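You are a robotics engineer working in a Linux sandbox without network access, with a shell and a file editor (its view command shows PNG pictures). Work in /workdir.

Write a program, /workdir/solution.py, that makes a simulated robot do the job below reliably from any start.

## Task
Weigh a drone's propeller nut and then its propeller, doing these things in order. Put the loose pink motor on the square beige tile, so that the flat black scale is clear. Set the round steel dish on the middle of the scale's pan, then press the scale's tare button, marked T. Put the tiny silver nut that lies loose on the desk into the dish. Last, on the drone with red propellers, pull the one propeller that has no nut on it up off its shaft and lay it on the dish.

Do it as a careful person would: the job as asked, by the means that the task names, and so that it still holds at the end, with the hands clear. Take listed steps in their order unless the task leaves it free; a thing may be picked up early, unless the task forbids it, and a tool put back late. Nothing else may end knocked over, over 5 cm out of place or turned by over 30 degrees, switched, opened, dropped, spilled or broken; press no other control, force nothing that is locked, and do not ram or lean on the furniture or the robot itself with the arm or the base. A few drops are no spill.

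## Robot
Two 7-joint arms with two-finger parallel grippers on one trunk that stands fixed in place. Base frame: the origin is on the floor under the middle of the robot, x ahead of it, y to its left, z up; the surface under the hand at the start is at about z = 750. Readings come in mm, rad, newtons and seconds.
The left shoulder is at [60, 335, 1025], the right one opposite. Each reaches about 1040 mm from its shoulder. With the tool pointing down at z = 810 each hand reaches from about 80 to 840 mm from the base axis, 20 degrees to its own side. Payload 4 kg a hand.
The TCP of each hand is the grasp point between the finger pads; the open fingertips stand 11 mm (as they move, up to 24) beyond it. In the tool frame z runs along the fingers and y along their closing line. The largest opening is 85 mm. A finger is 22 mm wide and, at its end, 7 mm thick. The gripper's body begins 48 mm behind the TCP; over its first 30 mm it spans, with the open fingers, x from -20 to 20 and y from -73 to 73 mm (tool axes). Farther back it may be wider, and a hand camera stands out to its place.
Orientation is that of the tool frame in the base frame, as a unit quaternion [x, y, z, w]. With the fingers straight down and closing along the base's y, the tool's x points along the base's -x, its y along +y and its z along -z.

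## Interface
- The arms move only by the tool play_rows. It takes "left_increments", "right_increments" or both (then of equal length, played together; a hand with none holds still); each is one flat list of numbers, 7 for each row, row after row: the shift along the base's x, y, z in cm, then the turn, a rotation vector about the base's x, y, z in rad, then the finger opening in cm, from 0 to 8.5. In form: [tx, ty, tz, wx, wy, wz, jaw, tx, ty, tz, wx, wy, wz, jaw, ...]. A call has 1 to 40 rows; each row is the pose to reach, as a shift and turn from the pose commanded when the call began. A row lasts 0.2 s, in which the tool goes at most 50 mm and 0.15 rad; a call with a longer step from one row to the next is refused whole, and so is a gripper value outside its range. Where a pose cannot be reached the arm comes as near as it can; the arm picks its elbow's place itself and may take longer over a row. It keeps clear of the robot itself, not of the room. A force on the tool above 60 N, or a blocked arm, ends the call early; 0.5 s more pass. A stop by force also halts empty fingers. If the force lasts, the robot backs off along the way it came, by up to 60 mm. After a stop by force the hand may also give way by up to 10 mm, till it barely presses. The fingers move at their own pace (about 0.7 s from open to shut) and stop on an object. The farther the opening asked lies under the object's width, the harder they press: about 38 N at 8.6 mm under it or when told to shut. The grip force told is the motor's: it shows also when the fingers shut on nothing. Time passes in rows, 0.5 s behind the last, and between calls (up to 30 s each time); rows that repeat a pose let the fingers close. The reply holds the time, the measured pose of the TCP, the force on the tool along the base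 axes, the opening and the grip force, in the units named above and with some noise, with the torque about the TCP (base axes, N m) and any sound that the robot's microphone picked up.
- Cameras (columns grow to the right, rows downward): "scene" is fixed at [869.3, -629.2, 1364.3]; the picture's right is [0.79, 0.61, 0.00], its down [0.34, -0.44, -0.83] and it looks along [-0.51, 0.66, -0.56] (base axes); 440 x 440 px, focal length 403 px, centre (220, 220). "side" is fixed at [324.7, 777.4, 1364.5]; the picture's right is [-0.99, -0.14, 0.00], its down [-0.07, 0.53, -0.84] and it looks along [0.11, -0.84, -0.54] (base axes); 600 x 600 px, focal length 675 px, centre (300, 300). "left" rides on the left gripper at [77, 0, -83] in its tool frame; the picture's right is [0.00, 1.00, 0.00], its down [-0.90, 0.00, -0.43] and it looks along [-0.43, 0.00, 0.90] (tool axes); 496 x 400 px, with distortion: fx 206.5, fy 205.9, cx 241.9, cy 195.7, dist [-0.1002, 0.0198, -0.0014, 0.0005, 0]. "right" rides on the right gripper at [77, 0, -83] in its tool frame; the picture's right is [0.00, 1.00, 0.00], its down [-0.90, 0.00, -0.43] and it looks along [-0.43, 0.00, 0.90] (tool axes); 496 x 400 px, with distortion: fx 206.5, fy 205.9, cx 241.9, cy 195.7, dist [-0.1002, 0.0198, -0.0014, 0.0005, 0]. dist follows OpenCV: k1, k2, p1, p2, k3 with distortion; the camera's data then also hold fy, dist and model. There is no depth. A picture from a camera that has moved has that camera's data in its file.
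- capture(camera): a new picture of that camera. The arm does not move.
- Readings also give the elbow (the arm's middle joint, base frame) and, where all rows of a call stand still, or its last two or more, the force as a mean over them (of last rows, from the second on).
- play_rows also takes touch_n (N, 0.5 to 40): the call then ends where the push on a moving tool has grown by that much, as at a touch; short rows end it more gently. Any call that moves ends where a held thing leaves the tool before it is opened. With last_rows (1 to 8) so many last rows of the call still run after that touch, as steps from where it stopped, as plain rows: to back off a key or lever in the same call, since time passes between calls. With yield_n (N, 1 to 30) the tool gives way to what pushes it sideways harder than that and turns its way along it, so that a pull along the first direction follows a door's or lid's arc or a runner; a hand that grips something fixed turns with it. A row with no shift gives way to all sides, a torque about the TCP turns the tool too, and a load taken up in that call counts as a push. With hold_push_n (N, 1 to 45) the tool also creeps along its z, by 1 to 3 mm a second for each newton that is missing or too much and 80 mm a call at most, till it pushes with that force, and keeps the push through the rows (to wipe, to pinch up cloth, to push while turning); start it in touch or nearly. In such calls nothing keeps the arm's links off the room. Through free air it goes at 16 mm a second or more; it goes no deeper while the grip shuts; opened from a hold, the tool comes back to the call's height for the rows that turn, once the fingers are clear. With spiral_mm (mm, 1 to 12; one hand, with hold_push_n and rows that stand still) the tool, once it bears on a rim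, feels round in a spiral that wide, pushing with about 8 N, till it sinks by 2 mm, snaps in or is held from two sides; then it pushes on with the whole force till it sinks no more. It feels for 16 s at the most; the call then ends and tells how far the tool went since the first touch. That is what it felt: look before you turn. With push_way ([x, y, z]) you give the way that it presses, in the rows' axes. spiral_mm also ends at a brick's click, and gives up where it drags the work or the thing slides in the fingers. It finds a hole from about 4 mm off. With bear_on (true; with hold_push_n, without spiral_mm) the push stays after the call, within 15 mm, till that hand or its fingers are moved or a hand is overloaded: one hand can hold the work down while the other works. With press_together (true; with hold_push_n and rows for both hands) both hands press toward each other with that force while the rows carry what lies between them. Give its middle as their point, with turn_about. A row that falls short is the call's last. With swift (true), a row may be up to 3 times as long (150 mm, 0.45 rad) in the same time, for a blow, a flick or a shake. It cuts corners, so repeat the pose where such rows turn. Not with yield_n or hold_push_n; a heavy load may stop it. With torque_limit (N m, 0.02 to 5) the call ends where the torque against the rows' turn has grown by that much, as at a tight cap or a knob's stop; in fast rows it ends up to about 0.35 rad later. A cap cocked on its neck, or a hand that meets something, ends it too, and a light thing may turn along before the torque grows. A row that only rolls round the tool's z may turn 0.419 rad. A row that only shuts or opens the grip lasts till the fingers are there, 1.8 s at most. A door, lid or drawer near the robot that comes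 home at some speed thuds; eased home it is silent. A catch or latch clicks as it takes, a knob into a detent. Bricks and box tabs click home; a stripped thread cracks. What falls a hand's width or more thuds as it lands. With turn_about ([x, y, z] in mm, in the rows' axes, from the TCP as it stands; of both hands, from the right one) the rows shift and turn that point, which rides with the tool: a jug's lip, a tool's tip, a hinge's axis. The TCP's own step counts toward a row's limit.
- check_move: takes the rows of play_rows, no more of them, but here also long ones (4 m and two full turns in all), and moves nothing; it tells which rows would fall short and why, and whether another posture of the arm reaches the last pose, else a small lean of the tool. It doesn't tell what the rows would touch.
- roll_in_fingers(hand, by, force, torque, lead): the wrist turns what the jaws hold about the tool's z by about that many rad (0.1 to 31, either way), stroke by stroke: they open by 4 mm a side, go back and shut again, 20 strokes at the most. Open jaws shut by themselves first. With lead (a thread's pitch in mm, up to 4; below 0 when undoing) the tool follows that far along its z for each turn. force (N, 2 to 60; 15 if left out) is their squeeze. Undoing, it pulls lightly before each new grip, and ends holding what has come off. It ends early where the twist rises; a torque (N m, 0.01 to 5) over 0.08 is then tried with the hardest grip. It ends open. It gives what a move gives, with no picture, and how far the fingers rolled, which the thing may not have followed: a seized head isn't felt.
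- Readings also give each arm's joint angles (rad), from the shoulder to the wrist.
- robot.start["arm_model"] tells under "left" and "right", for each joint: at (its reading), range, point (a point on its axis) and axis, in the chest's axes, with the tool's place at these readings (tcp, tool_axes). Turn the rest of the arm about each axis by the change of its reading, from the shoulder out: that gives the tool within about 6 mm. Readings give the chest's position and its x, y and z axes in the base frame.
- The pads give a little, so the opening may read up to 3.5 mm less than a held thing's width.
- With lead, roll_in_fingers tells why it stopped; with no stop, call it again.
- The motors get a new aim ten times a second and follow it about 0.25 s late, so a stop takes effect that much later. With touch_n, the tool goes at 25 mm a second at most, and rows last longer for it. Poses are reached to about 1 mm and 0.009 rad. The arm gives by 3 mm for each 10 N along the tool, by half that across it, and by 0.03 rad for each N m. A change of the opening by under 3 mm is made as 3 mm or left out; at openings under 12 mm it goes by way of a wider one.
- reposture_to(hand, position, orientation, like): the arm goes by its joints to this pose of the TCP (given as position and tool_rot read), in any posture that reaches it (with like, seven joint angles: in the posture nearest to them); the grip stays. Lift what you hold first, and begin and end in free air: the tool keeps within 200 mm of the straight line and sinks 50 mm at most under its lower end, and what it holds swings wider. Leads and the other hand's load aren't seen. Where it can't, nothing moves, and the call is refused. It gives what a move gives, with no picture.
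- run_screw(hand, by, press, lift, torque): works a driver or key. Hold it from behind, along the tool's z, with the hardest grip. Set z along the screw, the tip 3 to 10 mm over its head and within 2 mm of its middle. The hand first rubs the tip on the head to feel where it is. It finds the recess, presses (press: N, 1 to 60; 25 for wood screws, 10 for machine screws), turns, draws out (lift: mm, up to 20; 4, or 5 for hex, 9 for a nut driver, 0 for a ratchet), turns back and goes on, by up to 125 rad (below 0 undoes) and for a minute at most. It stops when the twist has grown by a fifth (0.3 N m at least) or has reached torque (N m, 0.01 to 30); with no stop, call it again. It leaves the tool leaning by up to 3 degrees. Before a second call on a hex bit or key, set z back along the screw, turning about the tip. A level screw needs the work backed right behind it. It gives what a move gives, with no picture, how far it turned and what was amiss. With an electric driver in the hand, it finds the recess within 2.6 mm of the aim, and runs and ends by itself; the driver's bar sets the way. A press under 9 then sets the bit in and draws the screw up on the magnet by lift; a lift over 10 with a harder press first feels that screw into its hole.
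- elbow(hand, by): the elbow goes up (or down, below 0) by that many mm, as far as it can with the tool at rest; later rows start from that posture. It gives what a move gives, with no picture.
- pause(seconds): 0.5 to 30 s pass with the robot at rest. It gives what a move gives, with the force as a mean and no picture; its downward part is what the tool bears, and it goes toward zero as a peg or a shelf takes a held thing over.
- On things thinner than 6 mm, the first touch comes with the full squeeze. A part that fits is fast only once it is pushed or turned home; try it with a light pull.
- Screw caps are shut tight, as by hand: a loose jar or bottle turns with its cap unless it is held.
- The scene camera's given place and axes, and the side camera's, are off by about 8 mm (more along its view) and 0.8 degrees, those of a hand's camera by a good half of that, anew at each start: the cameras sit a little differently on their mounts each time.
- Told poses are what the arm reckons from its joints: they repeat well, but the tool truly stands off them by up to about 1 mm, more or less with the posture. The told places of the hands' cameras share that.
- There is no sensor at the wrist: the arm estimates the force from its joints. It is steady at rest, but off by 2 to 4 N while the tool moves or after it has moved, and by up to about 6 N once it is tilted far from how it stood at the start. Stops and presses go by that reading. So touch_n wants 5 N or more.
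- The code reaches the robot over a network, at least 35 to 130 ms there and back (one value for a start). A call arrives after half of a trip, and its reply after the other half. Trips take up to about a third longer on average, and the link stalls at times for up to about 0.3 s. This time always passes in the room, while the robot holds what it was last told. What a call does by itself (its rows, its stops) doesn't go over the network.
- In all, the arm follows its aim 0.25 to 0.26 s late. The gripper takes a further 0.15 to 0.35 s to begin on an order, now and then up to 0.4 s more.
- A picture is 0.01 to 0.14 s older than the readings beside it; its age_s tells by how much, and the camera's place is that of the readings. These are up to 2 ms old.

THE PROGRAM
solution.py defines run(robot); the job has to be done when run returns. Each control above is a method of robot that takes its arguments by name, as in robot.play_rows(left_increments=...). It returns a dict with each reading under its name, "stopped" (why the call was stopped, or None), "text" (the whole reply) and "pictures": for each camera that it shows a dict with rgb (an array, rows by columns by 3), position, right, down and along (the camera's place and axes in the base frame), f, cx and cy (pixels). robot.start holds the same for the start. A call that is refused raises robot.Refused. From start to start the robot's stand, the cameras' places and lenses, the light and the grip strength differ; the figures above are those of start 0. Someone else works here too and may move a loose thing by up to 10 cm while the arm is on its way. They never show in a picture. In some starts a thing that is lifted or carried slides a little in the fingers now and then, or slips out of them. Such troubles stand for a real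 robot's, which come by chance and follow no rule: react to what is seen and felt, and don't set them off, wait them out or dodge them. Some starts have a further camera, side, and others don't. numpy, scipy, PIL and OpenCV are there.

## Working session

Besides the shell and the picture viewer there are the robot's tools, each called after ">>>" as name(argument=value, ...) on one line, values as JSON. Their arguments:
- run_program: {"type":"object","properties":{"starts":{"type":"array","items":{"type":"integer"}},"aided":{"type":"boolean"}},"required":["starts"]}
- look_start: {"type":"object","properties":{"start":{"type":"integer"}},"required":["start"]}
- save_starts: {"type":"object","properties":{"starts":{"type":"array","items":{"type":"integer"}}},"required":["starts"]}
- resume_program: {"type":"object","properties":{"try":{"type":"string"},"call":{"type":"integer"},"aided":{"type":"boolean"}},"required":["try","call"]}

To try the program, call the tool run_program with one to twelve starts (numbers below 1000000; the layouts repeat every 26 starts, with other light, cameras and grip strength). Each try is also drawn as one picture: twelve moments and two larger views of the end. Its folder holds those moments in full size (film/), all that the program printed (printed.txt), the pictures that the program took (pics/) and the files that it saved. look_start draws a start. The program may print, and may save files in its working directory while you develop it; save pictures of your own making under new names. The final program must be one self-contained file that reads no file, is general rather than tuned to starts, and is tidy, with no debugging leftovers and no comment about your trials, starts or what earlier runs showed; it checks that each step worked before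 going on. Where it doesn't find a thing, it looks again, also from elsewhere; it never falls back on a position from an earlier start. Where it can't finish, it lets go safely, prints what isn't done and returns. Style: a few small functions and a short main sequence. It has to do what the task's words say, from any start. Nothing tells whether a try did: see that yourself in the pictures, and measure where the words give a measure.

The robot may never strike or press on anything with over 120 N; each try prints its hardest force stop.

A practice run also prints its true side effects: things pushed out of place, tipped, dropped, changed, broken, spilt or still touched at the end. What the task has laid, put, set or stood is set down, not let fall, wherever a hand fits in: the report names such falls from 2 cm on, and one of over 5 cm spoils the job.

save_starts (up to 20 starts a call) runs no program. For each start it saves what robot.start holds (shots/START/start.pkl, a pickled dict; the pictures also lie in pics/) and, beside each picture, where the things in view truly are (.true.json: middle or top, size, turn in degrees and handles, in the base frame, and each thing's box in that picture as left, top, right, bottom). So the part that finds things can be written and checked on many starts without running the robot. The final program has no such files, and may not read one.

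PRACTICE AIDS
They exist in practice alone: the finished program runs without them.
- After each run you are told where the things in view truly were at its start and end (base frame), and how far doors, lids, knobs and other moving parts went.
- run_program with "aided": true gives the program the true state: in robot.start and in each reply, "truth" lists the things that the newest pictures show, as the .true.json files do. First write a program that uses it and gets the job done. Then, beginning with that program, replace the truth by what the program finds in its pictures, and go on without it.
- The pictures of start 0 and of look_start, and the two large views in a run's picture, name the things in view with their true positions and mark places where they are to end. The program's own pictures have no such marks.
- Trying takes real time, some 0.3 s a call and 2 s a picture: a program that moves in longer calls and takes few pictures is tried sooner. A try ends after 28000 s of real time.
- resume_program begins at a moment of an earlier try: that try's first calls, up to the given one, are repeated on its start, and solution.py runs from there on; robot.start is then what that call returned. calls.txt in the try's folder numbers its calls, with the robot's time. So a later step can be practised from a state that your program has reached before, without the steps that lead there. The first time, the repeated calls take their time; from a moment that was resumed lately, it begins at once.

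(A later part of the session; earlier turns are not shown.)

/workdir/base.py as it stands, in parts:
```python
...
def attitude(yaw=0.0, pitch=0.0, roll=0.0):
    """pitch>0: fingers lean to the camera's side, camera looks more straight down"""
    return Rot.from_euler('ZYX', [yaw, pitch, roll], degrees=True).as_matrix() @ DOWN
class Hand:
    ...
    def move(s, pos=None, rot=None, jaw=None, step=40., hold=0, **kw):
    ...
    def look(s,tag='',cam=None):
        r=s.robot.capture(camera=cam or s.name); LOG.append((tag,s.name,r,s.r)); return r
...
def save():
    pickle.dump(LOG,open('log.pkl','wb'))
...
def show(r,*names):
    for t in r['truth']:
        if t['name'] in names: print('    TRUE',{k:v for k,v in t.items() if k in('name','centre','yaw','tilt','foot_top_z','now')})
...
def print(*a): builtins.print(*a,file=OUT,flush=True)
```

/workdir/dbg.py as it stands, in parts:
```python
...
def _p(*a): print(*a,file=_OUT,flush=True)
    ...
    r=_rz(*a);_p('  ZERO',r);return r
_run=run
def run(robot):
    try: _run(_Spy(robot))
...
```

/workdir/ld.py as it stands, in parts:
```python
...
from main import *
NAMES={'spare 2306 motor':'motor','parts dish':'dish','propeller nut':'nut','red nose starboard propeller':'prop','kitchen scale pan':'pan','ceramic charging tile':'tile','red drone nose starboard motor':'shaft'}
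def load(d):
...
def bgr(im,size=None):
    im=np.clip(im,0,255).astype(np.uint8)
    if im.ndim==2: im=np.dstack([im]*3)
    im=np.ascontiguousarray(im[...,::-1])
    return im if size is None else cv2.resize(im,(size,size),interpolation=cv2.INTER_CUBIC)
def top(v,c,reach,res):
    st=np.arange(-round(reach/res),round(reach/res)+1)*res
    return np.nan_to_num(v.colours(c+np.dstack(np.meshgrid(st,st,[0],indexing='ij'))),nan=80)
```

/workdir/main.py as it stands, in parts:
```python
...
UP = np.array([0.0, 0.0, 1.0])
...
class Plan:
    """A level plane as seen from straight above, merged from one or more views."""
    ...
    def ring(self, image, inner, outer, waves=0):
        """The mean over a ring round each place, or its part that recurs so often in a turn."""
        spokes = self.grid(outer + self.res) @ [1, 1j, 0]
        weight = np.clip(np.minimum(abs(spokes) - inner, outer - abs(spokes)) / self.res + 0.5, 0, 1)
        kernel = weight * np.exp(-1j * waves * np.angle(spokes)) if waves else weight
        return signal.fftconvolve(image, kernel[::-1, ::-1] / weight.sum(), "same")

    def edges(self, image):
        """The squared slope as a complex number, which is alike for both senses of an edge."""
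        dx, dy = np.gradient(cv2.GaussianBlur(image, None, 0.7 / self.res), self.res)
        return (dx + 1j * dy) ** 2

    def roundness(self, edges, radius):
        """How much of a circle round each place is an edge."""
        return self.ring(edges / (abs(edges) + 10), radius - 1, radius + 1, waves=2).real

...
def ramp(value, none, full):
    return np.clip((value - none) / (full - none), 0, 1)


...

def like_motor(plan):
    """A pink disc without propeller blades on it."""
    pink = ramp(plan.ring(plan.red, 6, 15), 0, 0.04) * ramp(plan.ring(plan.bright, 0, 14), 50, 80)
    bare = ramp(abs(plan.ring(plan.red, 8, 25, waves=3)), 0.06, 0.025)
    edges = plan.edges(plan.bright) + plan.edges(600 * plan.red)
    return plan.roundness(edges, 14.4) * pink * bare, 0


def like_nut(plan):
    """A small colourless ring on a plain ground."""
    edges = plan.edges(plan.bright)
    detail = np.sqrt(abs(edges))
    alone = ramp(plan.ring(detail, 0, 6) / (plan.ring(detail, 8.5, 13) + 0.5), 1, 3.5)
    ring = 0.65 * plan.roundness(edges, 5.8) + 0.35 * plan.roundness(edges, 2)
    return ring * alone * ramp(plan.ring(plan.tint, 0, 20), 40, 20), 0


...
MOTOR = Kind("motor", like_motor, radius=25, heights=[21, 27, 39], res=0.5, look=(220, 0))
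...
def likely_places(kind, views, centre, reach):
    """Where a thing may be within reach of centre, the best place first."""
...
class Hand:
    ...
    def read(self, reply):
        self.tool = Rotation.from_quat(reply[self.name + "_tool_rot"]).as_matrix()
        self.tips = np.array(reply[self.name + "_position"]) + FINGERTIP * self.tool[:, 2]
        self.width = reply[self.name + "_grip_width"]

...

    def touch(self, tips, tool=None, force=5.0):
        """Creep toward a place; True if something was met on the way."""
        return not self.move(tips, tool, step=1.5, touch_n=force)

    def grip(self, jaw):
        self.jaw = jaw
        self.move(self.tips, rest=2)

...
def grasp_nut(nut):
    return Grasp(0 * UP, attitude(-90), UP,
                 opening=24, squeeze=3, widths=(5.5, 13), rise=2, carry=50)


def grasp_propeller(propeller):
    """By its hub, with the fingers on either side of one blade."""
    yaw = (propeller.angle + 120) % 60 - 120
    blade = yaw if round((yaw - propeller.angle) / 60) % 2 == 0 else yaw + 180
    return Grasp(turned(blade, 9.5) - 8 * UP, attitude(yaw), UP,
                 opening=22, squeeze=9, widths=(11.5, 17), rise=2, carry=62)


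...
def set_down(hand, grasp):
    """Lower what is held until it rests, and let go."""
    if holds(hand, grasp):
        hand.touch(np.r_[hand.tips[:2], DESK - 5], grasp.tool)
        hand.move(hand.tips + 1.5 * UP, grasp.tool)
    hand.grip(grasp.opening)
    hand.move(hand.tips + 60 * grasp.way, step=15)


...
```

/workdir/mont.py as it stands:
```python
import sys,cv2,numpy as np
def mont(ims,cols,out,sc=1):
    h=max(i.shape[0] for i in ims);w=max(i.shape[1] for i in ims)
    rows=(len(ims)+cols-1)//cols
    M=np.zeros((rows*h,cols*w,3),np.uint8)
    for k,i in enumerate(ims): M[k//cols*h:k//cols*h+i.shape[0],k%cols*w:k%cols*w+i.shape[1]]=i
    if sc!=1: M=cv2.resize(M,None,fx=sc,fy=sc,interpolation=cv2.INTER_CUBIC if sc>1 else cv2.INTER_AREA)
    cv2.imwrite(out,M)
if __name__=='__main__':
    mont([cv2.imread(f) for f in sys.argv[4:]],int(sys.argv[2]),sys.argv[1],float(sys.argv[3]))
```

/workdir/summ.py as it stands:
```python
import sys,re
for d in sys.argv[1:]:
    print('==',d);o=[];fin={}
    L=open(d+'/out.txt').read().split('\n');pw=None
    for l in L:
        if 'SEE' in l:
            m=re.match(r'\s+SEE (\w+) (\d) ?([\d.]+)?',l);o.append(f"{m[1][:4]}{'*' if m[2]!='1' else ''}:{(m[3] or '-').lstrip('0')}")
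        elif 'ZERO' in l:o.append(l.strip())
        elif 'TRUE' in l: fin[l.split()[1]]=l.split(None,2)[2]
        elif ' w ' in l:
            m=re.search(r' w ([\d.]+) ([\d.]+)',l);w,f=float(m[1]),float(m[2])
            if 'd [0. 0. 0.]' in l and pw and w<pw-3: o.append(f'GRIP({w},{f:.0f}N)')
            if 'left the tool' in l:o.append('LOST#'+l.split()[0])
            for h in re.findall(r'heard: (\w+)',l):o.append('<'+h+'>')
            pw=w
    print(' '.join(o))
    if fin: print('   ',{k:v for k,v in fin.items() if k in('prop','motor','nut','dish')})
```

View /workdir/runs/011_start12/film.png

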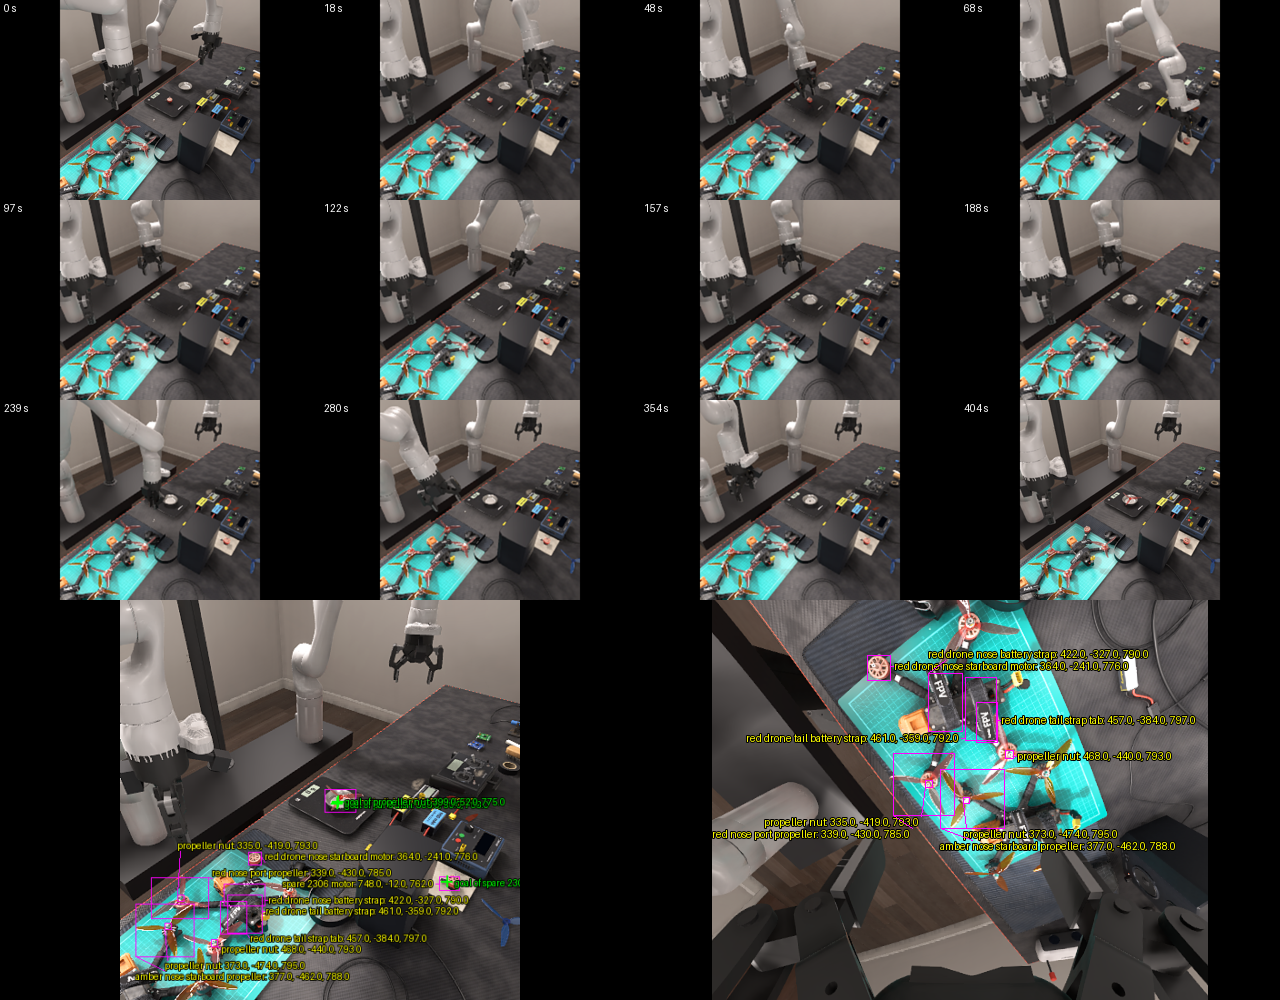

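```bash
cd /workdir && for s in 12 3; do grep -n "TRUE nut\|SEE nut\|TRUE motor" runs/011_start$s/out.txt | cut -c1-150; done; grep -B3 -A2 "TRUE dish" runs/011_start16/out.txt | grep -v "TRUE tile" | cut -c1-150 | sed -n 6,30p; grep -A22 "SEE propeller 1 0.84" runs/011_start15/out.txt | cut -c1-150
cat > t5.py <<'E'
from ld import *
ims=[];np.set_printoptions(precision=3)
def c(a): return a[a.shape[0]//2,a.shape[1]//2]
for s in (3,7,12,13,14,15,16,17):
    V=load(f'runs/011_start{s}')
    m=[v for v in V if v.tag=='motor']
    for v,z in ((m[0],789),(m[-1],777)):
        p=np.r_[v.T['motor'][:2]+[8,0],z];p=likely_places(MOTOR,[v],p,5)[0].pos
        ims.append(bgr(top(v,p,40,.25),220))
        P=Plan([v],p,50,.5);print(s,np.array([c(P.ring(P.red,6,15)),c(P.ring(P.red,20,28)),abs(c(P.ring(P.red,8,25,3))),c(P.roundness(P.edges(P.bright)+P.edges(600*P.red),14.4))]))
    v=[v for v in V if v.tag=='propeller'][-1];ims.append(bgr(top(v,v.T['pan']+[-30,0,24],100,.5),220))
V=load('runs/011_start12');n=[v for v in V if v.tag=='nut'];ims+= [bgr(v.rgb,220) for v in n[:6]]
mont(ims,6,'v/a.png')
E
python3 t5.py
```

```text
1:      TRUE motor [390.0, 50.0, 774.0] -90.0 0
5:      TRUE nut [410.0, -100.0, 754.0] -90.0 0
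41:      TRUE motor [390.0, 50.0, 788.0] -90.0 0
43:      TRUE motor [742.0, -10.0, 787.0] -90.0 0
46:      TRUE motor [741.0, -11.0, 766.0] -90.0 0
50:      TRUE motor [741.0, -11.0, 767.0] -90.0 0
54:      TRUE motor [748.0, -12.0, 762.0] -91.0 0
154:  SEE nut 6 0.80 [ 409. -101.  754.] 0 | 0.37 [ 495. -189.  779.] 0 | 0.35 [468.  30. 772.] 0 | 0.38 [469.  67. 772.] 0
159:  SEE nut 1 0.81 [ 408.5 -101.   772. ] 0 | 0.31 [ 462.5 -201.   754. ] 0 | 0.22 [ 510.5 -201.   772. ] 0
164:  SEE nut 1 0.60 [ 410. -102.  754.] 0
166:      TRUE nut [335.0, -82.0, 754.0] -104.0 0
180:  SEE nut 1 0.47 [334.2 -82.3 754. ] 0 | 0.45 [ 461.2 -200.3  754. ] 0
196:  SEE nut 6 0.64 [338.7 -85.3 772. ] 0 | 0.36 [466.7  25.7 779. ] 0 | 0.39 [468.7  66.7 772. ] 0 | 0.51 [ 739.7 -175.3  754. ] 0
200:  SEE nut 1 0.87 [334.2 -82.8 772. ] 0 | 0.35 [234.2 -25.8 754. ] 0
204:  SEE nut 1 0.59 [334.7 -82.8 754. ] 0
208:      TRUE nut [334.0, -81.0, 754.0] -105.0 0
210:      TRUE nut [335.0, -81.0, 802.0] -105.0 1
212:      TRUE nut [397.0, 53.0, 802.0] -105.0 1
214:      TRUE nut [398.0, 53.0, 779.0] -106.0 0
216:      TRUE nut [398.0, 53.0, 780.0] -106.0 0
218:      TRUE nut [397.0, 53.0, 779.0] -110.0 0
227:  SEE nut 1 0.56 [398.   52.3 772. ] 0 | 0.24 [465.   62.8 779. ] 0 | 0.23 [475.5  33.8 754. ] 0
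1:      TRUE motor [390.0, 50.0, 774.0] -90.0 0
5:      TRUE nut [410.0, -100.0, 754.0] -90.0 0
42:      TRUE motor [389.0, 50.0, 789.0] -90.0 0
44:      TRUE motor [742.0, -11.0, 788.0] -90.0 0
47:      TRUE motor [742.0, -11.0, 762.0] -89.0 0
51:      TRUE motor [742.0, -11.0, 763.0] -89.0 0
55:      TRUE motor [742.0, -11.0, 762.0] -90.0 0
152:  SEE nut 6 0.79 [ 410. -102.  772.] 0 | 0.50 [469.  67. 772.] 0 | 0.39 [ 497. -190.  772.] 0 | 0.61 [781.  73. 772.] 0
157:  SEE nut 1 0.82 [ 410. -100.  754.] 0 | 0.44 [ 457.  -190.5  772. ] 0 | 0.20 [ 519.  -208.5  754. ] 0
160:      TRUE nut [458.0, -86.0, 754.0] -105.0 0
161:      TRUE nut [472.0, -82.0, 754.0] -105.0 0
163:  SEE nut 1 
175:  SEE nut 1 0.70 [464.7 -84.6 779. ] 0 | 0.50 [ 456.7 -190.1  772. ] 0 | 0.20 [ 518.7 -208.1  754. ] 0
178:  SEE nut 1 0.82 [472.2 -83.1 772. ] 0 | 0.42 [ 455.2 -191.1  772. ] 0 | 0.30 [ 509.2 -194.6  779. ] 0
182:  SEE nut 1 0.58 [472.2 -83.1 754. ] 0
186:      TRUE nut [472.0, -82.0, 754.0] -119.0 6
188:      TRUE nut [472.0, -82.0, 802.0] -120.0 5
190:      TRUE nut [399.0, 55.0, 802.0] -120.0 4
192:      TRUE nut [399.0, 55.0, 779.0] -120.0 4
194:      TRUE nut [399.0, 54.0, 780.0] -120.0 4
196:      TRUE nut [399.0, 54.0, 779.0] -120.0 0
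205:  SEE nut 1 0.67 [399.4  54.2 779. ] 0 | 0.26 [474.4  65.7 754. ] 0 | 0.21 [474.4  34.7 754. ] 0
236:      TRUE nut [399.0, 55.0, 779.0] -120.0 0
  look 13 [517.4 318.7 909.8]
  SEE dish 1 0.74 [431.5 240.5 774. ] 0
  52 l 123.8 [439.4, 284.2, 789.8] d [ -4.5 -27.4 -71.5] w 28.1 0.3 Fz 3.0 stopped in row 29 (left hand): the force on the tool changed by as much as 
      TRUE dish [422.0, 299.0, 762.0] -91.0 0
  53 l 124.5 [439.8, 285.7, 791.8] d [0.2 1.1 2.8] w 28.1 0.1 Fz 0.5
  54 l 126.3 [440.3, 285.5, 793.1] d [0. 0. 0.] w 0.0 26.3 Fz 2.4
      TRUE dish [429.0, 308.0, 768.0] -104.0 12
  55 l 128.0 [440.5, 285.5, 792.2] d [0. 0. 0.] w 28.1 0.0 Fz 1.9
      TRUE dish [431.0, 302.0, 762.0] -110.0 0
  56 l 129.4 [443.8, 307.5, 848.3] d [ 3.9 22.1 55.6] w 28.1 0.2 Fz 0.2
  57 l 130.7 [443.8, 308.1, 972.5] d [  0.   0. 124.] w 85.1 0.1 Fz 0.5
--
  71 l 166.7 [440.5, 342.6, 779.2] d [ -4.7 -28.6 -71.5] w 28.5 0.0 Fz 2.9 stopped in row 36 (left hand): the force on the tool changed by as much as 
  72 l 167.5 [440.4, 344.4, 781.3] d [0.2 1.2 2.8] w 28.5 0.0 Fz 1.3
  73 l 169.2 [440.5, 343.4, 782.8] d [0. 0. 0.] w 6.3 31.3 Fz 2.4
      TRUE dish [433.0, 302.0, 762.0] -108.0 1
  74 l 171.6 [441.1, 343.8, 826.3] d [ 0.  -0.1 44.5] w 5.9 30.8 Fz 0.4
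      TRUE dish [434.0, 303.0, 804.0] -108.0 4
  75 l 174.5 [456.2, 92.0, 827.4] d [  16.  -251.5    1. ] w 5.9 30.5 Fz 1.2
      TRUE dish [449.0, 51.0, 805.0] -107.0 4
  76 l 178.9 [457.0, 92.2, 802.7] d [  0.    0.1 -60.1] w 5.9 30.2 Fz 2.2 stopped in row 19 (left hand): the force on the tool changed by as much as 
      TRUE dish [450.0, 51.0, 781.0] -107.0 3
  77 l 179.6 [456.0, 91.8, 803.9] d [ 0.  -0.1  1.5] w 5.9 30.4 Fz 1.5
      TRUE dish [449.0, 51.0, 782.0] -108.0 4
  78 l 181.2 [457.0, 92.2, 804.1] d [0. 0. 0.] w 28.1 0.1 Fz 2.2
  SEE propeller 1 0.84 [ 366.  -240.5  790. ] 50
  129 r 297.0 [368.5, -251.5, 801.0] d [  0.4   0.4 -80.3] w 22.3 0.1 Fz 2.3 stopped in row 25 (right hand): the force on the tool changed by as much 
      TRUE shaft [365.0, -241.0, 773.0] None None
      TRUE prop [358.0, -249.0, 783.0] -90.0 3
  130 r 297.8 [368.9, -251.2, 802.6] d [0. 0. 2.] w 22.3 0.0 Fz 2.3
      TRUE shaft [366.0, -241.0, 775.0] None None
      TRUE prop [359.0, -250.0, 785.0] -86.0 1
  131 r 299.4 [368.2, -252.2, 803.4] d [0. 0. 0.] w 13.7 25.8 Fz 1.7
      TRUE shaft [365.0, -241.0, 775.0] None None
      TRUE prop [358.0, -251.0, 785.0] -88.0 1
  132 r 301.4 [368.4, -251.8, 835.3] d [ 0.   0.  32.6] w 13.7 26.2 Fz 1.3 heard: pop
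      TRUE shaft [365.0, -241.0, 776.0] None None
      TRUE prop [358.0, -250.0, 817.0] -88.0 1
  133 r 304.5 [400.0, 42.7, 835.8] d [ 31.7 294.5   0.7] w 13.7 25.8 Fz 1.5
      TRUE prop [389.0, 44.0, 818.0] -88.0 1
  134 r 308.8 [400.6, 42.9, 811.9] d [  0.   -0.  -66.8] w 13.7 26.2 Fz 1.4 stopped in row 18 (right hand): the force on the tool changed by as much a
      TRUE nut [398.0, 53.0, 779.0] -90.0 0
      TRUE prop [390.0, 44.0, 793.0] -88.0 0
  135 r 309.6 [400.2, 42.5, 812.9] d [0.2 0.1 1.5] w 13.7 26.0 Fz 1.0
      TRUE dish [398.0, 53.0, 780.0] -91.0 0
      TRUE prop [390.0, 44.0, 795.0] -89.0 1
  136 r 311.1 [400.2, 42.6, 813.0] d [0. 0. 0.] w 22.0 0.1 Fz 1.0
      TRUE prop [386.0, 43.0, 794.0] -90.0 1
3 [0.085 0.028 0.004 0.984]
3 [0.092 0.017 0.003 0.784]
7 [0.111 0.018 0.004 0.988]
7 [0.119 0.019 0.005 0.876]
12 [0.06  0.034 0.004 0.985]
12 [ 0.046 -0.009  0.009  0.77 ]
13 [0.066 0.035 0.003 0.984]
13 [ 0.05  -0.012  0.004  0.542]
14 [0.135 0.023 0.005 0.988]
14 [0.112 0.015 0.005 0.869]
15 [0.102 0.04  0.003 0.987]
15 [0.1   0.013 0.    0.698]
16 [0.122 0.021 0.003 0.982]
16 [0.109 0.024 0.005 0.795]
17 [0.04  0.042 0.003 0.848]
17 [ 0.058 -0.015  0.007  0.571]
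```

View /workdir/v/a.png

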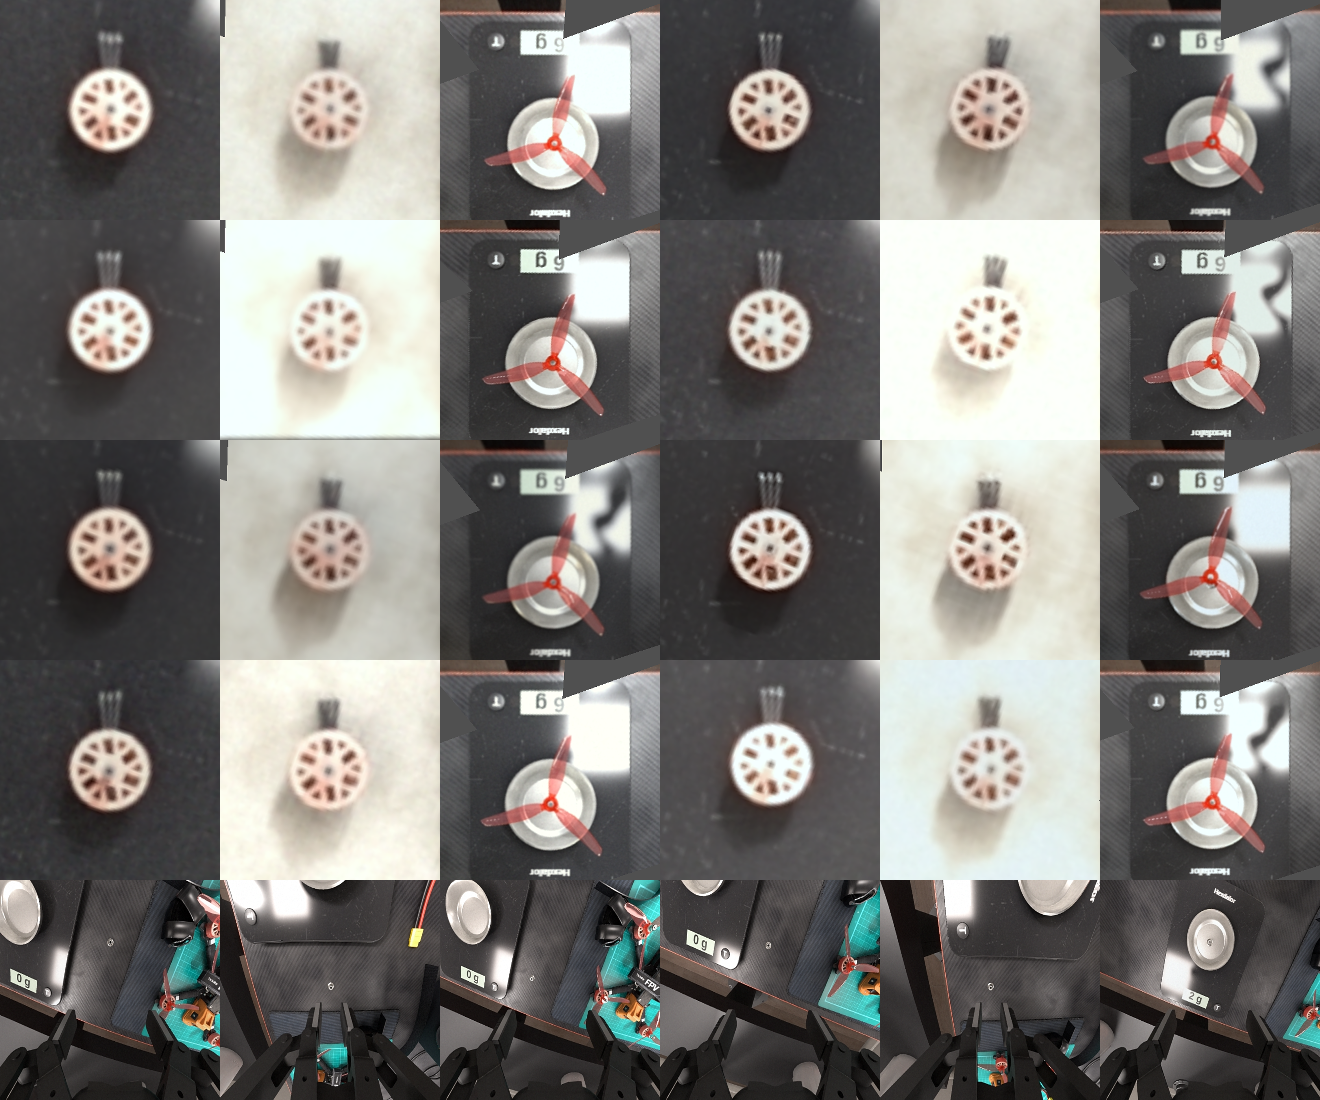

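```bash
cd /workdir && sed -n 40,56p runs/011_start12/out.txt | grep -v tile | cut -c1-130; echo; grep -h -A2 "w 28.[6-9] .*" runs/011*/out.txt | grep -E "l [0-9.]+ \[7[0-9][0-9].* w 28.[6-9]" | grep -v " 1.5\]" | cut -c1-110; grep -n -B8 -A4 "left the tool" runs/008_start7/out.txt | cut -c1-220;  grep -n "dish" runs/008_start7/out.txt | cut -c1-150; grep "TRUE dish" runs/011_start7/out.txt runs/010_start7/out.txt | head -12
```

```text
  29 l 57.9 [387.6, 53.9, 814.6] d [ 0.1 -0.  14.3] w 28.7 35.9 Fz 0.6
      TRUE motor [390.0, 50.0, 788.0] -90.0 0
  30 l 61.7 [739.8, -6.5, 814.6] d [351.8 -61.    0.6] w 28.7 36.4 Fz 1.0
      TRUE motor [742.0, -10.0, 787.0] -90.0 0
  31 l 65.8 [739.4, -7.7, 792.8] d [  0.   -0.1 -48.4] w 28.7 35.4 Fz 2.8 stopped in row 17 (left hand): the force on the tool cha
      TRUE motor [741.0, -11.0, 766.0] -90.0 0
  32 l 66.6 [739.4, -7.9, 794.4] d [-0.  -0.1  1.5] w 28.7 36.3 Fz 2.7
      TRUE motor [741.0, -11.0, 767.0] -90.0 0
  33 l 68.3 [739.3, -7.9, 794.6] d [0. 0. 0.] w 47.9 0.2 Fz 2.6
      TRUE motor [748.0, -12.0, 762.0] -91.0 0

  30 l 61.7 [739.8, -6.5, 814.6] d [351.8 -61.    0.6] w 28.7 36.4 Fz 1.0
  31 l 65.8 [739.4, -7.7, 792.8] d [  0.   -0.1 -48.4] w 28.7 35.4 Fz 2.8 stopped in row 17 (left hand): the f
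  30 l 61.6 [738.5, 42.3, 815.4] d [350.3 -60.3   0.1] w 28.9 25.2 Fz -0.5
  31 l 66.1 [738.6, 42.0, 788.9] d [ -0.1  -0.1 -49.2] w 28.9 25.2 Fz 2.2 stopped in row 20 (left hand): the f
  30 l 61.8 [736.9, -7.6, 815.0] d [350.5 -60.9  -0.3] w 28.8 42.6 Fz -0.4
  31 l 66.6 [737.0, -9.0, 789.0] d [  0.1  -0.1 -48.8] w 28.8 42.6 Fz 0.9 stopped in row 21 (left hand): the f
  30 l 60.5 [789.9, -7.2, 814.1] d [351.6 -60.8  -0.3] w 28.9 31.0 Fz 1.0
  31 l 65.3 [790.6, -7.3, 789.1] d [  0.1   0.  -47.9] w 28.9 31.1 Fz 2.2 stopped in row 21 (left hand): the f
  30 l 59.8 [739.5, 43.4, 815.4] d [350.4 -60.4   0.4] w 28.8 36.1 Fz 0.5
  31 l 64.8 [739.9, 42.4, 788.7] d [  0.2  -0.1 -49.2] w 28.8 35.9 Fz 2.6 stopped in row 22 (left hand): the f
  32 l 65.5 [739.4, 43.3, 789.5] d [-0.1  0.   1.4] w 28.8 35.7 Fz 1.3
  30 l 63.4 [739.3, -7.0, 815.0] d [352.2 -60.6  -0.4] w 28.9 30.5 Fz -0.4
  31 l 68.2 [740.0, -7.4, 789.1] d [  0.1  -0.1 -48.8] w 28.9 30.7 Fz 2.5 stopped in row 20 (left hand): the f
64-right t 79.2 to [ 405.22 -238.92  818.69] err [ 0.38 -0.48  0.21] w 21.9 0.0 F [-1.  -0.3  2.4] None []
65-right t 80.0 to [ 405.22 -238.92  818.69] err [-0.12  0.52  0.41] w 21.9 0.1 F [0.  0.  1.6] None []
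66-right t 80.8 to [ 405.22 -238.92  818.69] err [-0.62 -0.48 -1.19] w 21.9 0.0 F [0.1 0.3 2. ] None []
67-right t 82.1 to [ 405.22 -238.92  806.69] err [0.38 0.52 0.21] w 21.9 0.1 F [0.  0.6 2.2] None []
68-right t 83.7 to [ 405.6 -238.4  806.9] err [0.  0.  0.1] w 13.5 31.7 F [-0.2  0.6  2.1] None []
69-    TRUE {'name': 'red nose starboard propeller', 'centre': [409.0, -249.0, 786.0], 'yaw': -93.0, 'tilt': 1, 'foot_top_z': [781.0, 791.0]}
70-right t 85.5 to [ 405.6 -238.4  837. ] err [-0.1 -0.6  0. ] w 13.5 31.4 F [-0.8  0.4  0.6] None ['heard: pop']
71-    TRUE {'name': 'red nose starboard propeller', 'centre': [409.0, -250.0, 816.0], 'yaw': -93.0, 'tilt': 1, 'foot_top_z': [811.0, 821.0]}
72:right t 87.7 to [438.22  52.08 832.19] err [ 0.08  0.22 -0.19] w 3.9 0.0 F [-0.1  0.5 -0.1] stopped in row 8 (right hand): the held thing left the tool; the commanded pose is now the measured one ['stopped in row 8 (r
73-    TRUE {'name': 'red nose starboard propeller', 'centre': [575.0, -52.0, 754.0], 'yaw': -44.0, 'tilt': 0, 'foot_top_z': [750.0, 758.0]}
74-right t 89.9 to [438.22  52.08 816.19] err [-0.22  0.22 -0.49] w 3.9 0.0 F [0.  1.  0.3] None []
75-    TRUE {'name': 'red nose starboard propeller', 'centre': [575.0, -52.0, 754.0], 'yaw': -44.0, 'tilt': 0, 'foot_top_z': [750.0, 758.0]}
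76-right t 92.2 to [438.22  52.08 808.19] err [-0.12  0.02  0.41] w 3.9 0.1 F [0.1 1.3 0.3] None []
24:    TRUE {'name': 'parts dish', 'centre': [430.0, 240.0, 762.0], 'yaw': -90.0, 'tilt': 0, 'foot_top_z': [750.0, 774.0]}
26:    TRUE {'name': 'parts dish', 'centre': [430.0, 243.0, 762.0], 'yaw': -89.0, 'tilt': 1, 'foot_top_z': [750.0, 775.0]}
28:    TRUE {'name': 'parts dish', 'centre': [431.0, 245.0, 785.0], 'yaw': -89.0, 'tilt': 15, 'foot_top_z': [762.0, 808.0]}
30:    TRUE {'name': 'parts dish', 'centre': [447.0, 53.0, 790.0], 'yaw': -85.0, 'tilt': 4, 'foot_top_z': [774.0, 805.0]}
33:    TRUE {'name': 'parts dish', 'centre': [447.0, 52.0, 780.0], 'yaw': -85.0, 'tilt': 0, 'foot_top_z': [768.0, 792.0]}
36:    TRUE {'name': 'parts dish', 'centre': [447.0, 52.0, 780.0], 'yaw': -85.0, 'tilt': 0, 'foot_top_z': [768.0, 792.0]}
60:    TRUE {'name': 'parts dish', 'centre': [447.0, 52.0, 780.0], 'yaw': -85.0, 'tilt': 0, 'foot_top_z': [768.0, 792.0]}
77:    TRUE {'name': 'parts dish', 'centre': [447.0, 52.0, 780.0], 'yaw': -85.0, 'tilt': 0, 'foot_top_z': [768.0, 792.0]}
81:    TRUE {'name': 'parts dish', 'centre': [447.0, 52.0, 780.0], 'yaw': -85.0, 'tilt': 0, 'foot_top_z': [768.0, 792.0]}
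runs/011_start7/out.txt:      TRUE dish [430.0, 240.0, 762.0] -90.0 0
runs/011_start7/out.txt:      TRUE dish [431.0, 240.0, 762.0] -89.0 1
runs/011_start7/out.txt:      TRUE dish [430.0, 241.0, 803.0] -90.0 4
runs/011_start7/out.txt:      TRUE dish [447.0, 52.0, 802.0] -88.0 4
runs/011_start7/out.txt:      TRUE dish [447.0, 52.0, 781.0] -88.0 3
runs/011_start7/out.txt:      TRUE dish [448.0, 52.0, 782.0] -88.0 4
runs/011_start7/out.txt:      TRUE dish [448.0, 51.0, 780.0] -87.0 0
runs/011_start7/out.txt:      TRUE dish [447.0, 52.0, 780.0] -88.0 0
runs/011_start7/out.txt:      TRUE dish [447.0, 52.0, 780.0] -87.0 0
runs/010_start7/out.txt:      TRUE dish [430.0, 240.0, 762.0] -90.0 0
runs/010_start7/out.txt:      TRUE dish [430.0, 242.0, 762.0] -91.0 1
runs/010_start7/out.txt:      TRUE dish [429.0, 243.0, 803.0] -91.0 4
```

```bash
cd /workdir && sed -n 86,100p runs/008_start7/calls.txt | cut -c1-200; tail -32 runs/008_start7/solution.py
```

```text
        A=attitude(0)
        L.move(at(btn+60*UP,A,0),A,jaw=0);show(L.look('tare'),'parts dish')
        L.move(at(btn+6*UP,A,0),A)
        L.move(at(btn-6*UP,A,0),A,step=1,touch_n=7);show(L.look('tare'),'kitchen scale tare button')
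        L.move(at(btn+60*UP,A,0),A);L.look('tare')
        for k in range(3): robot.pause(seconds=.5);L.look('tare')
        L.move([400,380,1000])
        R.move(at(nut+150*UP,A,8),A,jaw=30)
        R.move(at(nut+30*UP,A,8),A);R.look('nut')
        R.move(at(nut+6*UP,A,8),A)
        R.move(at(nut-4*UP,A,8),A,step=1,touch_n=5)
        R.move(R.pos+2*UP)
        R.move(jaw=3,hold=2);show(R.look('nut held'),'propeller nut')
        R.move(at(nut+55*UP,A,8),A,step=20);show(R.look('nut held'),'propeller nut')
        R.move(at(pan+37*UP,A,8),A);R.look('nut held')
        R.move(at(pan+8*UP,A,8),A)
        R.move(at(pan-4*UP,A,8),A,step=1,touch_n=5)
        R.move(R.pos+1.5*UP)
        R.move(jaw=20,hold=2);show(R.look('nut put'),'propeller nut')
        R.move(R.pos+80*UP);show(R.look('nut put'),'propeller nut','parts dish')
        A=attitude(-12);u=np.array([np.cos(np.radians(168)),np.sin(np.radians(168)),0])
        R.move(at(hub+60*UP,A,12),A,jaw=30)
        g=at(hub+.5*UP+u*10,A,12)
        settle(R,g+12*UP,A,jaw=22);R.move(g,A,step=3,touch_n=6)
        R.move(jaw=4,hold=2);P='red nose starboard propeller';show(R.look('prop held'),P)
        R.move(R.pos+30*UP,step=5);show(R.look('prop held'),P)
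        R.move(at(pan+40*UP+u*10,A,12),A);show(R.look('prop held'),P)
        R.move(at(pan+24*UP+u*10,A,12),A,step=2,touch_n=5);show(R.look('prop held'),P)
        R.move(at(pan+16*UP+u*10,A,12),A,step=1,touch_n=5);show(R.look('prop held'),P,'parts dish')
        R.move(jaw=22,hold=2);R.move(R.pos+80*UP,step=15);show(R.look('prop put'),P,'parts dish')
    finally:
        save()
```

```bash
cd /workdir && tr '\n' ' ' < runs/008_start7/calls.txt | tail -c 700; cat base.py > solution.py; cat >> solution.py <<'E'
def run(robot):
    R=Hand(robot,'right');R.jaw=4;P='red nose starboard propeller';A=attitude(-12)
    a=R.pos.copy();b=np.array([438.22,52.08,832.19])
    show(R.look(),P)
    for k in range(1,9):
        R.move(a+(b-a)*k/8,A);show(R.look(),P)
    save()
E
```

```text
ows 50 59.8 s capture 51 60.5 s play_rows 52 63.5 s play_rows 53 65.0 s play_rows 54 66.7 s play_rows 55 66.8 s capture 56 67.9 s play_rows 57 68.0 s capture 58 69.4 s play_rows 59 69.4 s capture 60 70.3 s play_rows 61 72.0 s play_rows 62 72.7 s play_rows 63 74.3 s play_rows 64 74.3 s capture 65 75.3 s play_rows 66 75.4 s capture 67 77.5 s play_rows 68 78.5 s play_rows 69 79.2 s play_rows 70 80.0 s play_rows 71 80.8 s play_rows 72 82.1 s play_rows 73 83.7 s play_rows 74 83.7 s capture 75 85.5 s play_rows 76 85.5 s capture 77 87.7 s play_rows 78 87.8 s capture 79 89.9 s play_rows 80 90.0 s capture 81 92.2 s play_rows 82 92.2 s capture 83 93.8 s play_rows 84 95.5 s play_rows 85 95.6 s capture 
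```

>>> resume_program(try="runs/008_start7", call=75, aided=true)

```text
start 7: the program ran to its end; ended at 93 s after 17 calls; force stops 0; side effects: red drone prop1 is still touched; picture: runs/012_start7/film.png
truly, at the start (base frame, mm): spare 2306 motor middle [440.0, 50.0, 774.0], turned -90.0 degrees; ceramic charging tile top [800.0, -10.0, 756.0], turned -90.0 degrees; parts dish middle [430.0, 240.0, 762.0], turned -90.0 degrees; kitchen scale pan top [448.0, 50.0, 768.0], turned -90.0 degrees; kitchen scale tare button middle [344.0, -5.0, 769.0], slid to -0.0 (shut 0.0, open 2.0); propeller nut middle [460.0, -100.0, 754.0], turned -90.0 degrees; nut dish top [430.0, 240.0, 757.0], turned -90.0 degrees; red drone nose starboard motor middle [415.0, -241.0, 776.0], turned to 0.0 degrees (shut 0.0, open 360.0); yellow battery middle [595.0, 150.0, 768.0], turned -90.0 degrees; spare 2306 motor bell middle [448.0, 50.0, 787.0], turned to 0.0 degrees (shut 0.0, open 360.0); battery checker middle [615.0, 250.0, 766.0], turned 0.0 degrees; propeller nut middle [547.0, -263.0, 794.0], turned -90.0 degrees; kitchen scale middle [430.0, 50.0, 759.0], turned -90.0 degrees; charge lead plug middle [662.0, 214.0, 754.0], turned 180.0 degrees; red drone nose strap tab middle [476.0, -303.0, 796.0], turned to -0.0 degrees (shut 0.0, open 70.0); red tail starboard propeller middle [544.0, -251.0, 786.0], turned -90.0 degrees
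truly, at the end (base frame, mm): spare 2306 motor middle [792.0, -10.0, 762.0], turned -90.0 degrees; ceramic charging tile top [800.0, -10.0, 756.0], turned -90.0 degrees; parts dish middle [447.0, 52.0, 780.0], turned -85.0 degrees; kitchen scale pan top [448.0, 50.0, 768.0], turned -90.0 degrees; kitchen scale tare button middle [344.0, -5.0, 769.0], slid to -0.0 (shut 0.0, open 2.0); propeller nut middle [447.0, 50.0, 779.0], turned -90.0 degrees; nut dish top [447.0, 52.0, 775.0], turned -85.0 degrees; red drone nose starboard motor middle [416.0, -241.0, 776.0], turned to -5.0 degrees (shut 0.0, open 360.0); red nose starboard propeller middle [443.0, 42.0, 811.0], turned -100.0 degrees; kitchen scale middle [430.0, 50.0, 759.0], turned -90.0 degrees; yellow battery black lead middle [593.0, 49.0, 758.0]; yellow battery red lead middle [601.0, 49.0, 762.0]; yellow battery plug middle [599.0, -26.0, 754.0], turned -180.0 degrees; yellow battery middle [595.0, 150.0, 768.0], turned -90.0 degrees; blue battery black lead middle [683.0, 48.0, 758.0]; blue battery red lead middle [691.0, 49.0, 761.0]
truly, parts that move: kitchen scale tare button slides from 0 (shut) to 2 (open) mm: -0 at the start, -0 to 1.5 on the way, -0 at the end; red drone nose starboard motor turns from 0 (shut) to 360 (open) degrees: 0 at the start, -5 to 0 on the way, -5 at the end; spare 2306 motor bell turns from 0 (shut) to 360 (open) degrees: 0 at the start, 0 to 0.4 on the way, 0.3 at the end; red drone nose strap tab turns from 0 (shut) to 70 (open) degrees: -0 at the start, -0 to -0 on the way, -0 at the end; charger stop button slides from 0 (shut) to 2 (open) mm: -0 at the start, -0 to -0 on the way, -0 at the end; charger power switch turns from -20 (shut) to 20 (open) degrees: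 -20 at the start, -20 to -20 on the way, -20 at the end; charger start button slides from 0 (shut) to 2 (open) mm: -0 at the start, -0 to -0 on the way, -0 at the end; radio pitch stick turns from -25 (shut) to 25 (open) degrees: -0 at the start, -0 to -0 on the way, -0 at the end
```

```bash
cd /workdir && cat $(ls -dt runs/*/ | head -1)out.txt | cut -c1-200
```

```text
    TRUE {'name': 'red nose starboard propeller', 'centre': [409.0, -250.0, 816.0], 'yaw': -93.0, 'tilt': 1, 'foot_top_z': [811.0, 821.0]}
right t 86.3 to [ 409.68 -202.53  836.49] err [ 0.62 -0.37  0.31] w 13.5 6.3 F [-0.6  1.2  1.5] None []
    TRUE {'name': 'red nose starboard propeller', 'centre': [413.0, -213.0, 816.0], 'yaw': -93.0, 'tilt': 1, 'foot_top_z': [811.0, 821.0]}
right t 87.1 to [ 413.75 -166.16  835.87] err [-0.65  0.66 -0.37] w 13.5 31.6 F [-1.1 -1.4  1.9] None []
    TRUE {'name': 'red nose starboard propeller', 'centre': [416.0, -177.0, 815.0], 'yaw': -93.0, 'tilt': 1, 'foot_top_z': [810.0, 820.0]}
right t 87.9 to [ 417.83 -129.78  835.26] err [-0.13 -0.12 -0.16] w 13.5 31.4 F [-1.7 -1.1  0.2] None []
    TRUE {'name': 'red nose starboard propeller', 'centre': [421.0, -141.0, 814.0], 'yaw': -93.0, 'tilt': 1, 'foot_top_z': [809.0, 819.0]}
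right t 88.8 to [421.91 -93.41 834.64] err [ 0.69  0.61 -0.04] w 13.5 31.3 F [ 0.1  0.5 -0.3] None []
    TRUE {'name': 'red nose starboard propeller', 'centre': [426.0, -104.0, 814.0], 'yaw': -93.0, 'tilt': 1, 'foot_top_z': [809.0, 818.0]}
right t 89.7 to [425.99 -57.04 834.03] err [-0.09 -0.26  0.27] w 12.3 26.9 F [-0.3  0.8  0.6] None []
    TRUE {'name': 'red nose starboard propeller', 'centre': [431.0, -68.0, 812.0], 'yaw': -101.0, 'tilt': 7, 'foot_top_z': [801.0, 823.0]}
right t 90.6 to [430.07 -20.66 833.42] err [-0.87 -0.04 -0.02] w 12.3 27.6 F [-0.5  0.   0.4] None []
    TRUE {'name': 'red nose starboard propeller', 'centre': [434.0, -31.0, 811.0], 'yaw': -100.0, 'tilt': 7, 'foot_top_z': [800.0, 822.0]}
right t 91.6 to [434.14  15.71 832.8 ] err [ 0.06 -0.51 -0.5 ] w 12.3 27.1 F [ 1.2 -0.2 -1. ] None []
    TRUE {'name': 'red nose starboard propeller', 'centre': [439.0, 5.0, 810.0], 'yaw': -101.0, 'tilt': 7, 'foot_top_z': [800.0, 821.0]}
right t 92.4 to [438.22  52.08 832.19] err [0.38 0.12 0.51] w 12.3 27.4 F [-0.4 -0.3 -0.7] None []
    TRUE {'name': 'red nose starboard propeller', 'centre': [443.0, 42.0, 810.0], 'yaw': -100.0, 'tilt': 7, 'foot_top_z': [799.0, 821.0]}
```

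```bash
cd /workdir && cat > t5.py <<'E'
from ld import *
np.set_printoptions(precision=2)
def c(a): return a[a.shape[0]//2,a.shape[1]//2]
for s in (3,12,13,14,15,17):
    V=load(f'runs/011_start{s}')
    m=[v for v in V if v.tag=='motor'];o=[]
    for vs,z in ((V[:6],789),(m[:1],789),(m[1:2],789),(m[-1:],777)):
        p=np.r_[vs[-1].T['motor'][:2]+[8,0],z];p=likely_places(MOTOR,vs,p,5)[0].pos
        P=Plan(vs,p,130,.5);b=P.bright
        sl=abs(P.ring(b,7,11,6))/(np.sqrt(np.maximum(P.ring(b*b,7,11)-P.ring(b,7,11)**2,0))+5)
        far=np.linalg.norm(P.points-p,axis=2)>20
        o.append([sl[~far].max(),sl[far].max()])
    print(s,*np.array(o))
E
python3 t5.py
```

```text
3 [0.32 0.25] [0.37 0.27] [0.34 0.24] [0.41 0.32]
12 [0.34 0.26] [0.37 0.27] [0.34 0.24] [0.41 0.28]
13 [0.36 0.26] [0.37 0.28] [0.34 0.24] [0.4  0.31]
14 [0.35 0.23] [0.38 0.27] [0.34 0.24] [0.39 0.32]
15 [0.36 0.26] [0.35 0.27] [0.33 0.24] [0.4  0.32]
17 [0.38 0.27] [0.35 0.27] [0.32 0.25] [0.42 0.29]
```

```bash
cd /workdir && python3 - <<'E'
s=open('main.py').read()
a=s.index("def like_motor");b=s.index("def like_nut")
s=s[:a]+'''def like_motor(plan):
    """A pink disc with six slots and no propeller blades on it."""
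    pink = ramp(plan.ring(plan.red, 6, 15), 0, 0.025) * ramp(plan.ring(plan.bright, 0, 14), 50, 80)
    bare = ramp(abs(plan.ring(plan.red, 8, 25, waves=3)), 0.06, 0.025)
    disc = plan.roundness(plan.edges(plan.bright) + plan.edges(600 * plan.red), 14.4)
    variance = plan.ring(plan.bright ** 2, 7, 11) - plan.ring(plan.bright, 7, 11) ** 2
    slots = ramp(abs(plan.ring(plan.bright, 7, 11, waves=6)) / (np.sqrt(abs(variance)) + 5), 0.2, 0.4)
    return (0.75 * disc + 0.35 * slots) * pink * bare, 0


'''+s[b:]
s=s.replace("def touch(self, tips, tool=None, force=5.0)","def touch(self, tips, tool=None, force=7.0)")
s=s.replace('''        hand.move(hand.tips + 1.5 * UP, grasp.tool)
''','')
s=s.replace("opening=24, squeeze=3, widths=(5.5, 13), rise=2","opening=24, squeeze=4.5, widths=(6.2, 13), rise=1.5").replace("rise=2, carry=62","rise=2, carry=66")
open('main.py','w').write(s)
s=open('dbg.py').read()
s=s.replace("_run=run\n",'''_DROP=False
_done=set();_mv=Hand.move
def _move(s,tips,tool=None,step=40.,rest=0,**k):
    if _DROP and step==25 and s.jaw not in _done:
        _done.add(s.jaw);rng=np.random.default_rng(int(abs(s.trim[0])*1e4)+int(s.jaw))
        d=(tips-s.tips);n=int(np.linalg.norm(d)/step)+1;m=int(rng.integers(0,n-1));j=s.jaw
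        rows=[v for i in range(1,min(m+4,n)+1) for v in (*(d*i/n/10),(j if i<=m else s.width+12)/10)]
        _p('  DROPTEST',m,n)
        s.read(s.robot.play_rows(**{s.name+'_increments':[float(v) for v in rows]}));s.grip(j);return False
    return _mv(s,tips,tool,step,rest,**k)
Hand.move=_move
_run=run
''')
open('dbg.py','w').write(s)
E
cat main.py dbg.py | sed 's/^_DROP=False/_DROP=True/' > solution.py; python3 -c "import main"; sed -i "s/elif 'ZERO' in l:/elif 'ZERO' in l or 'DROP' in l:/" summ.py
```

```text
(no output)
```

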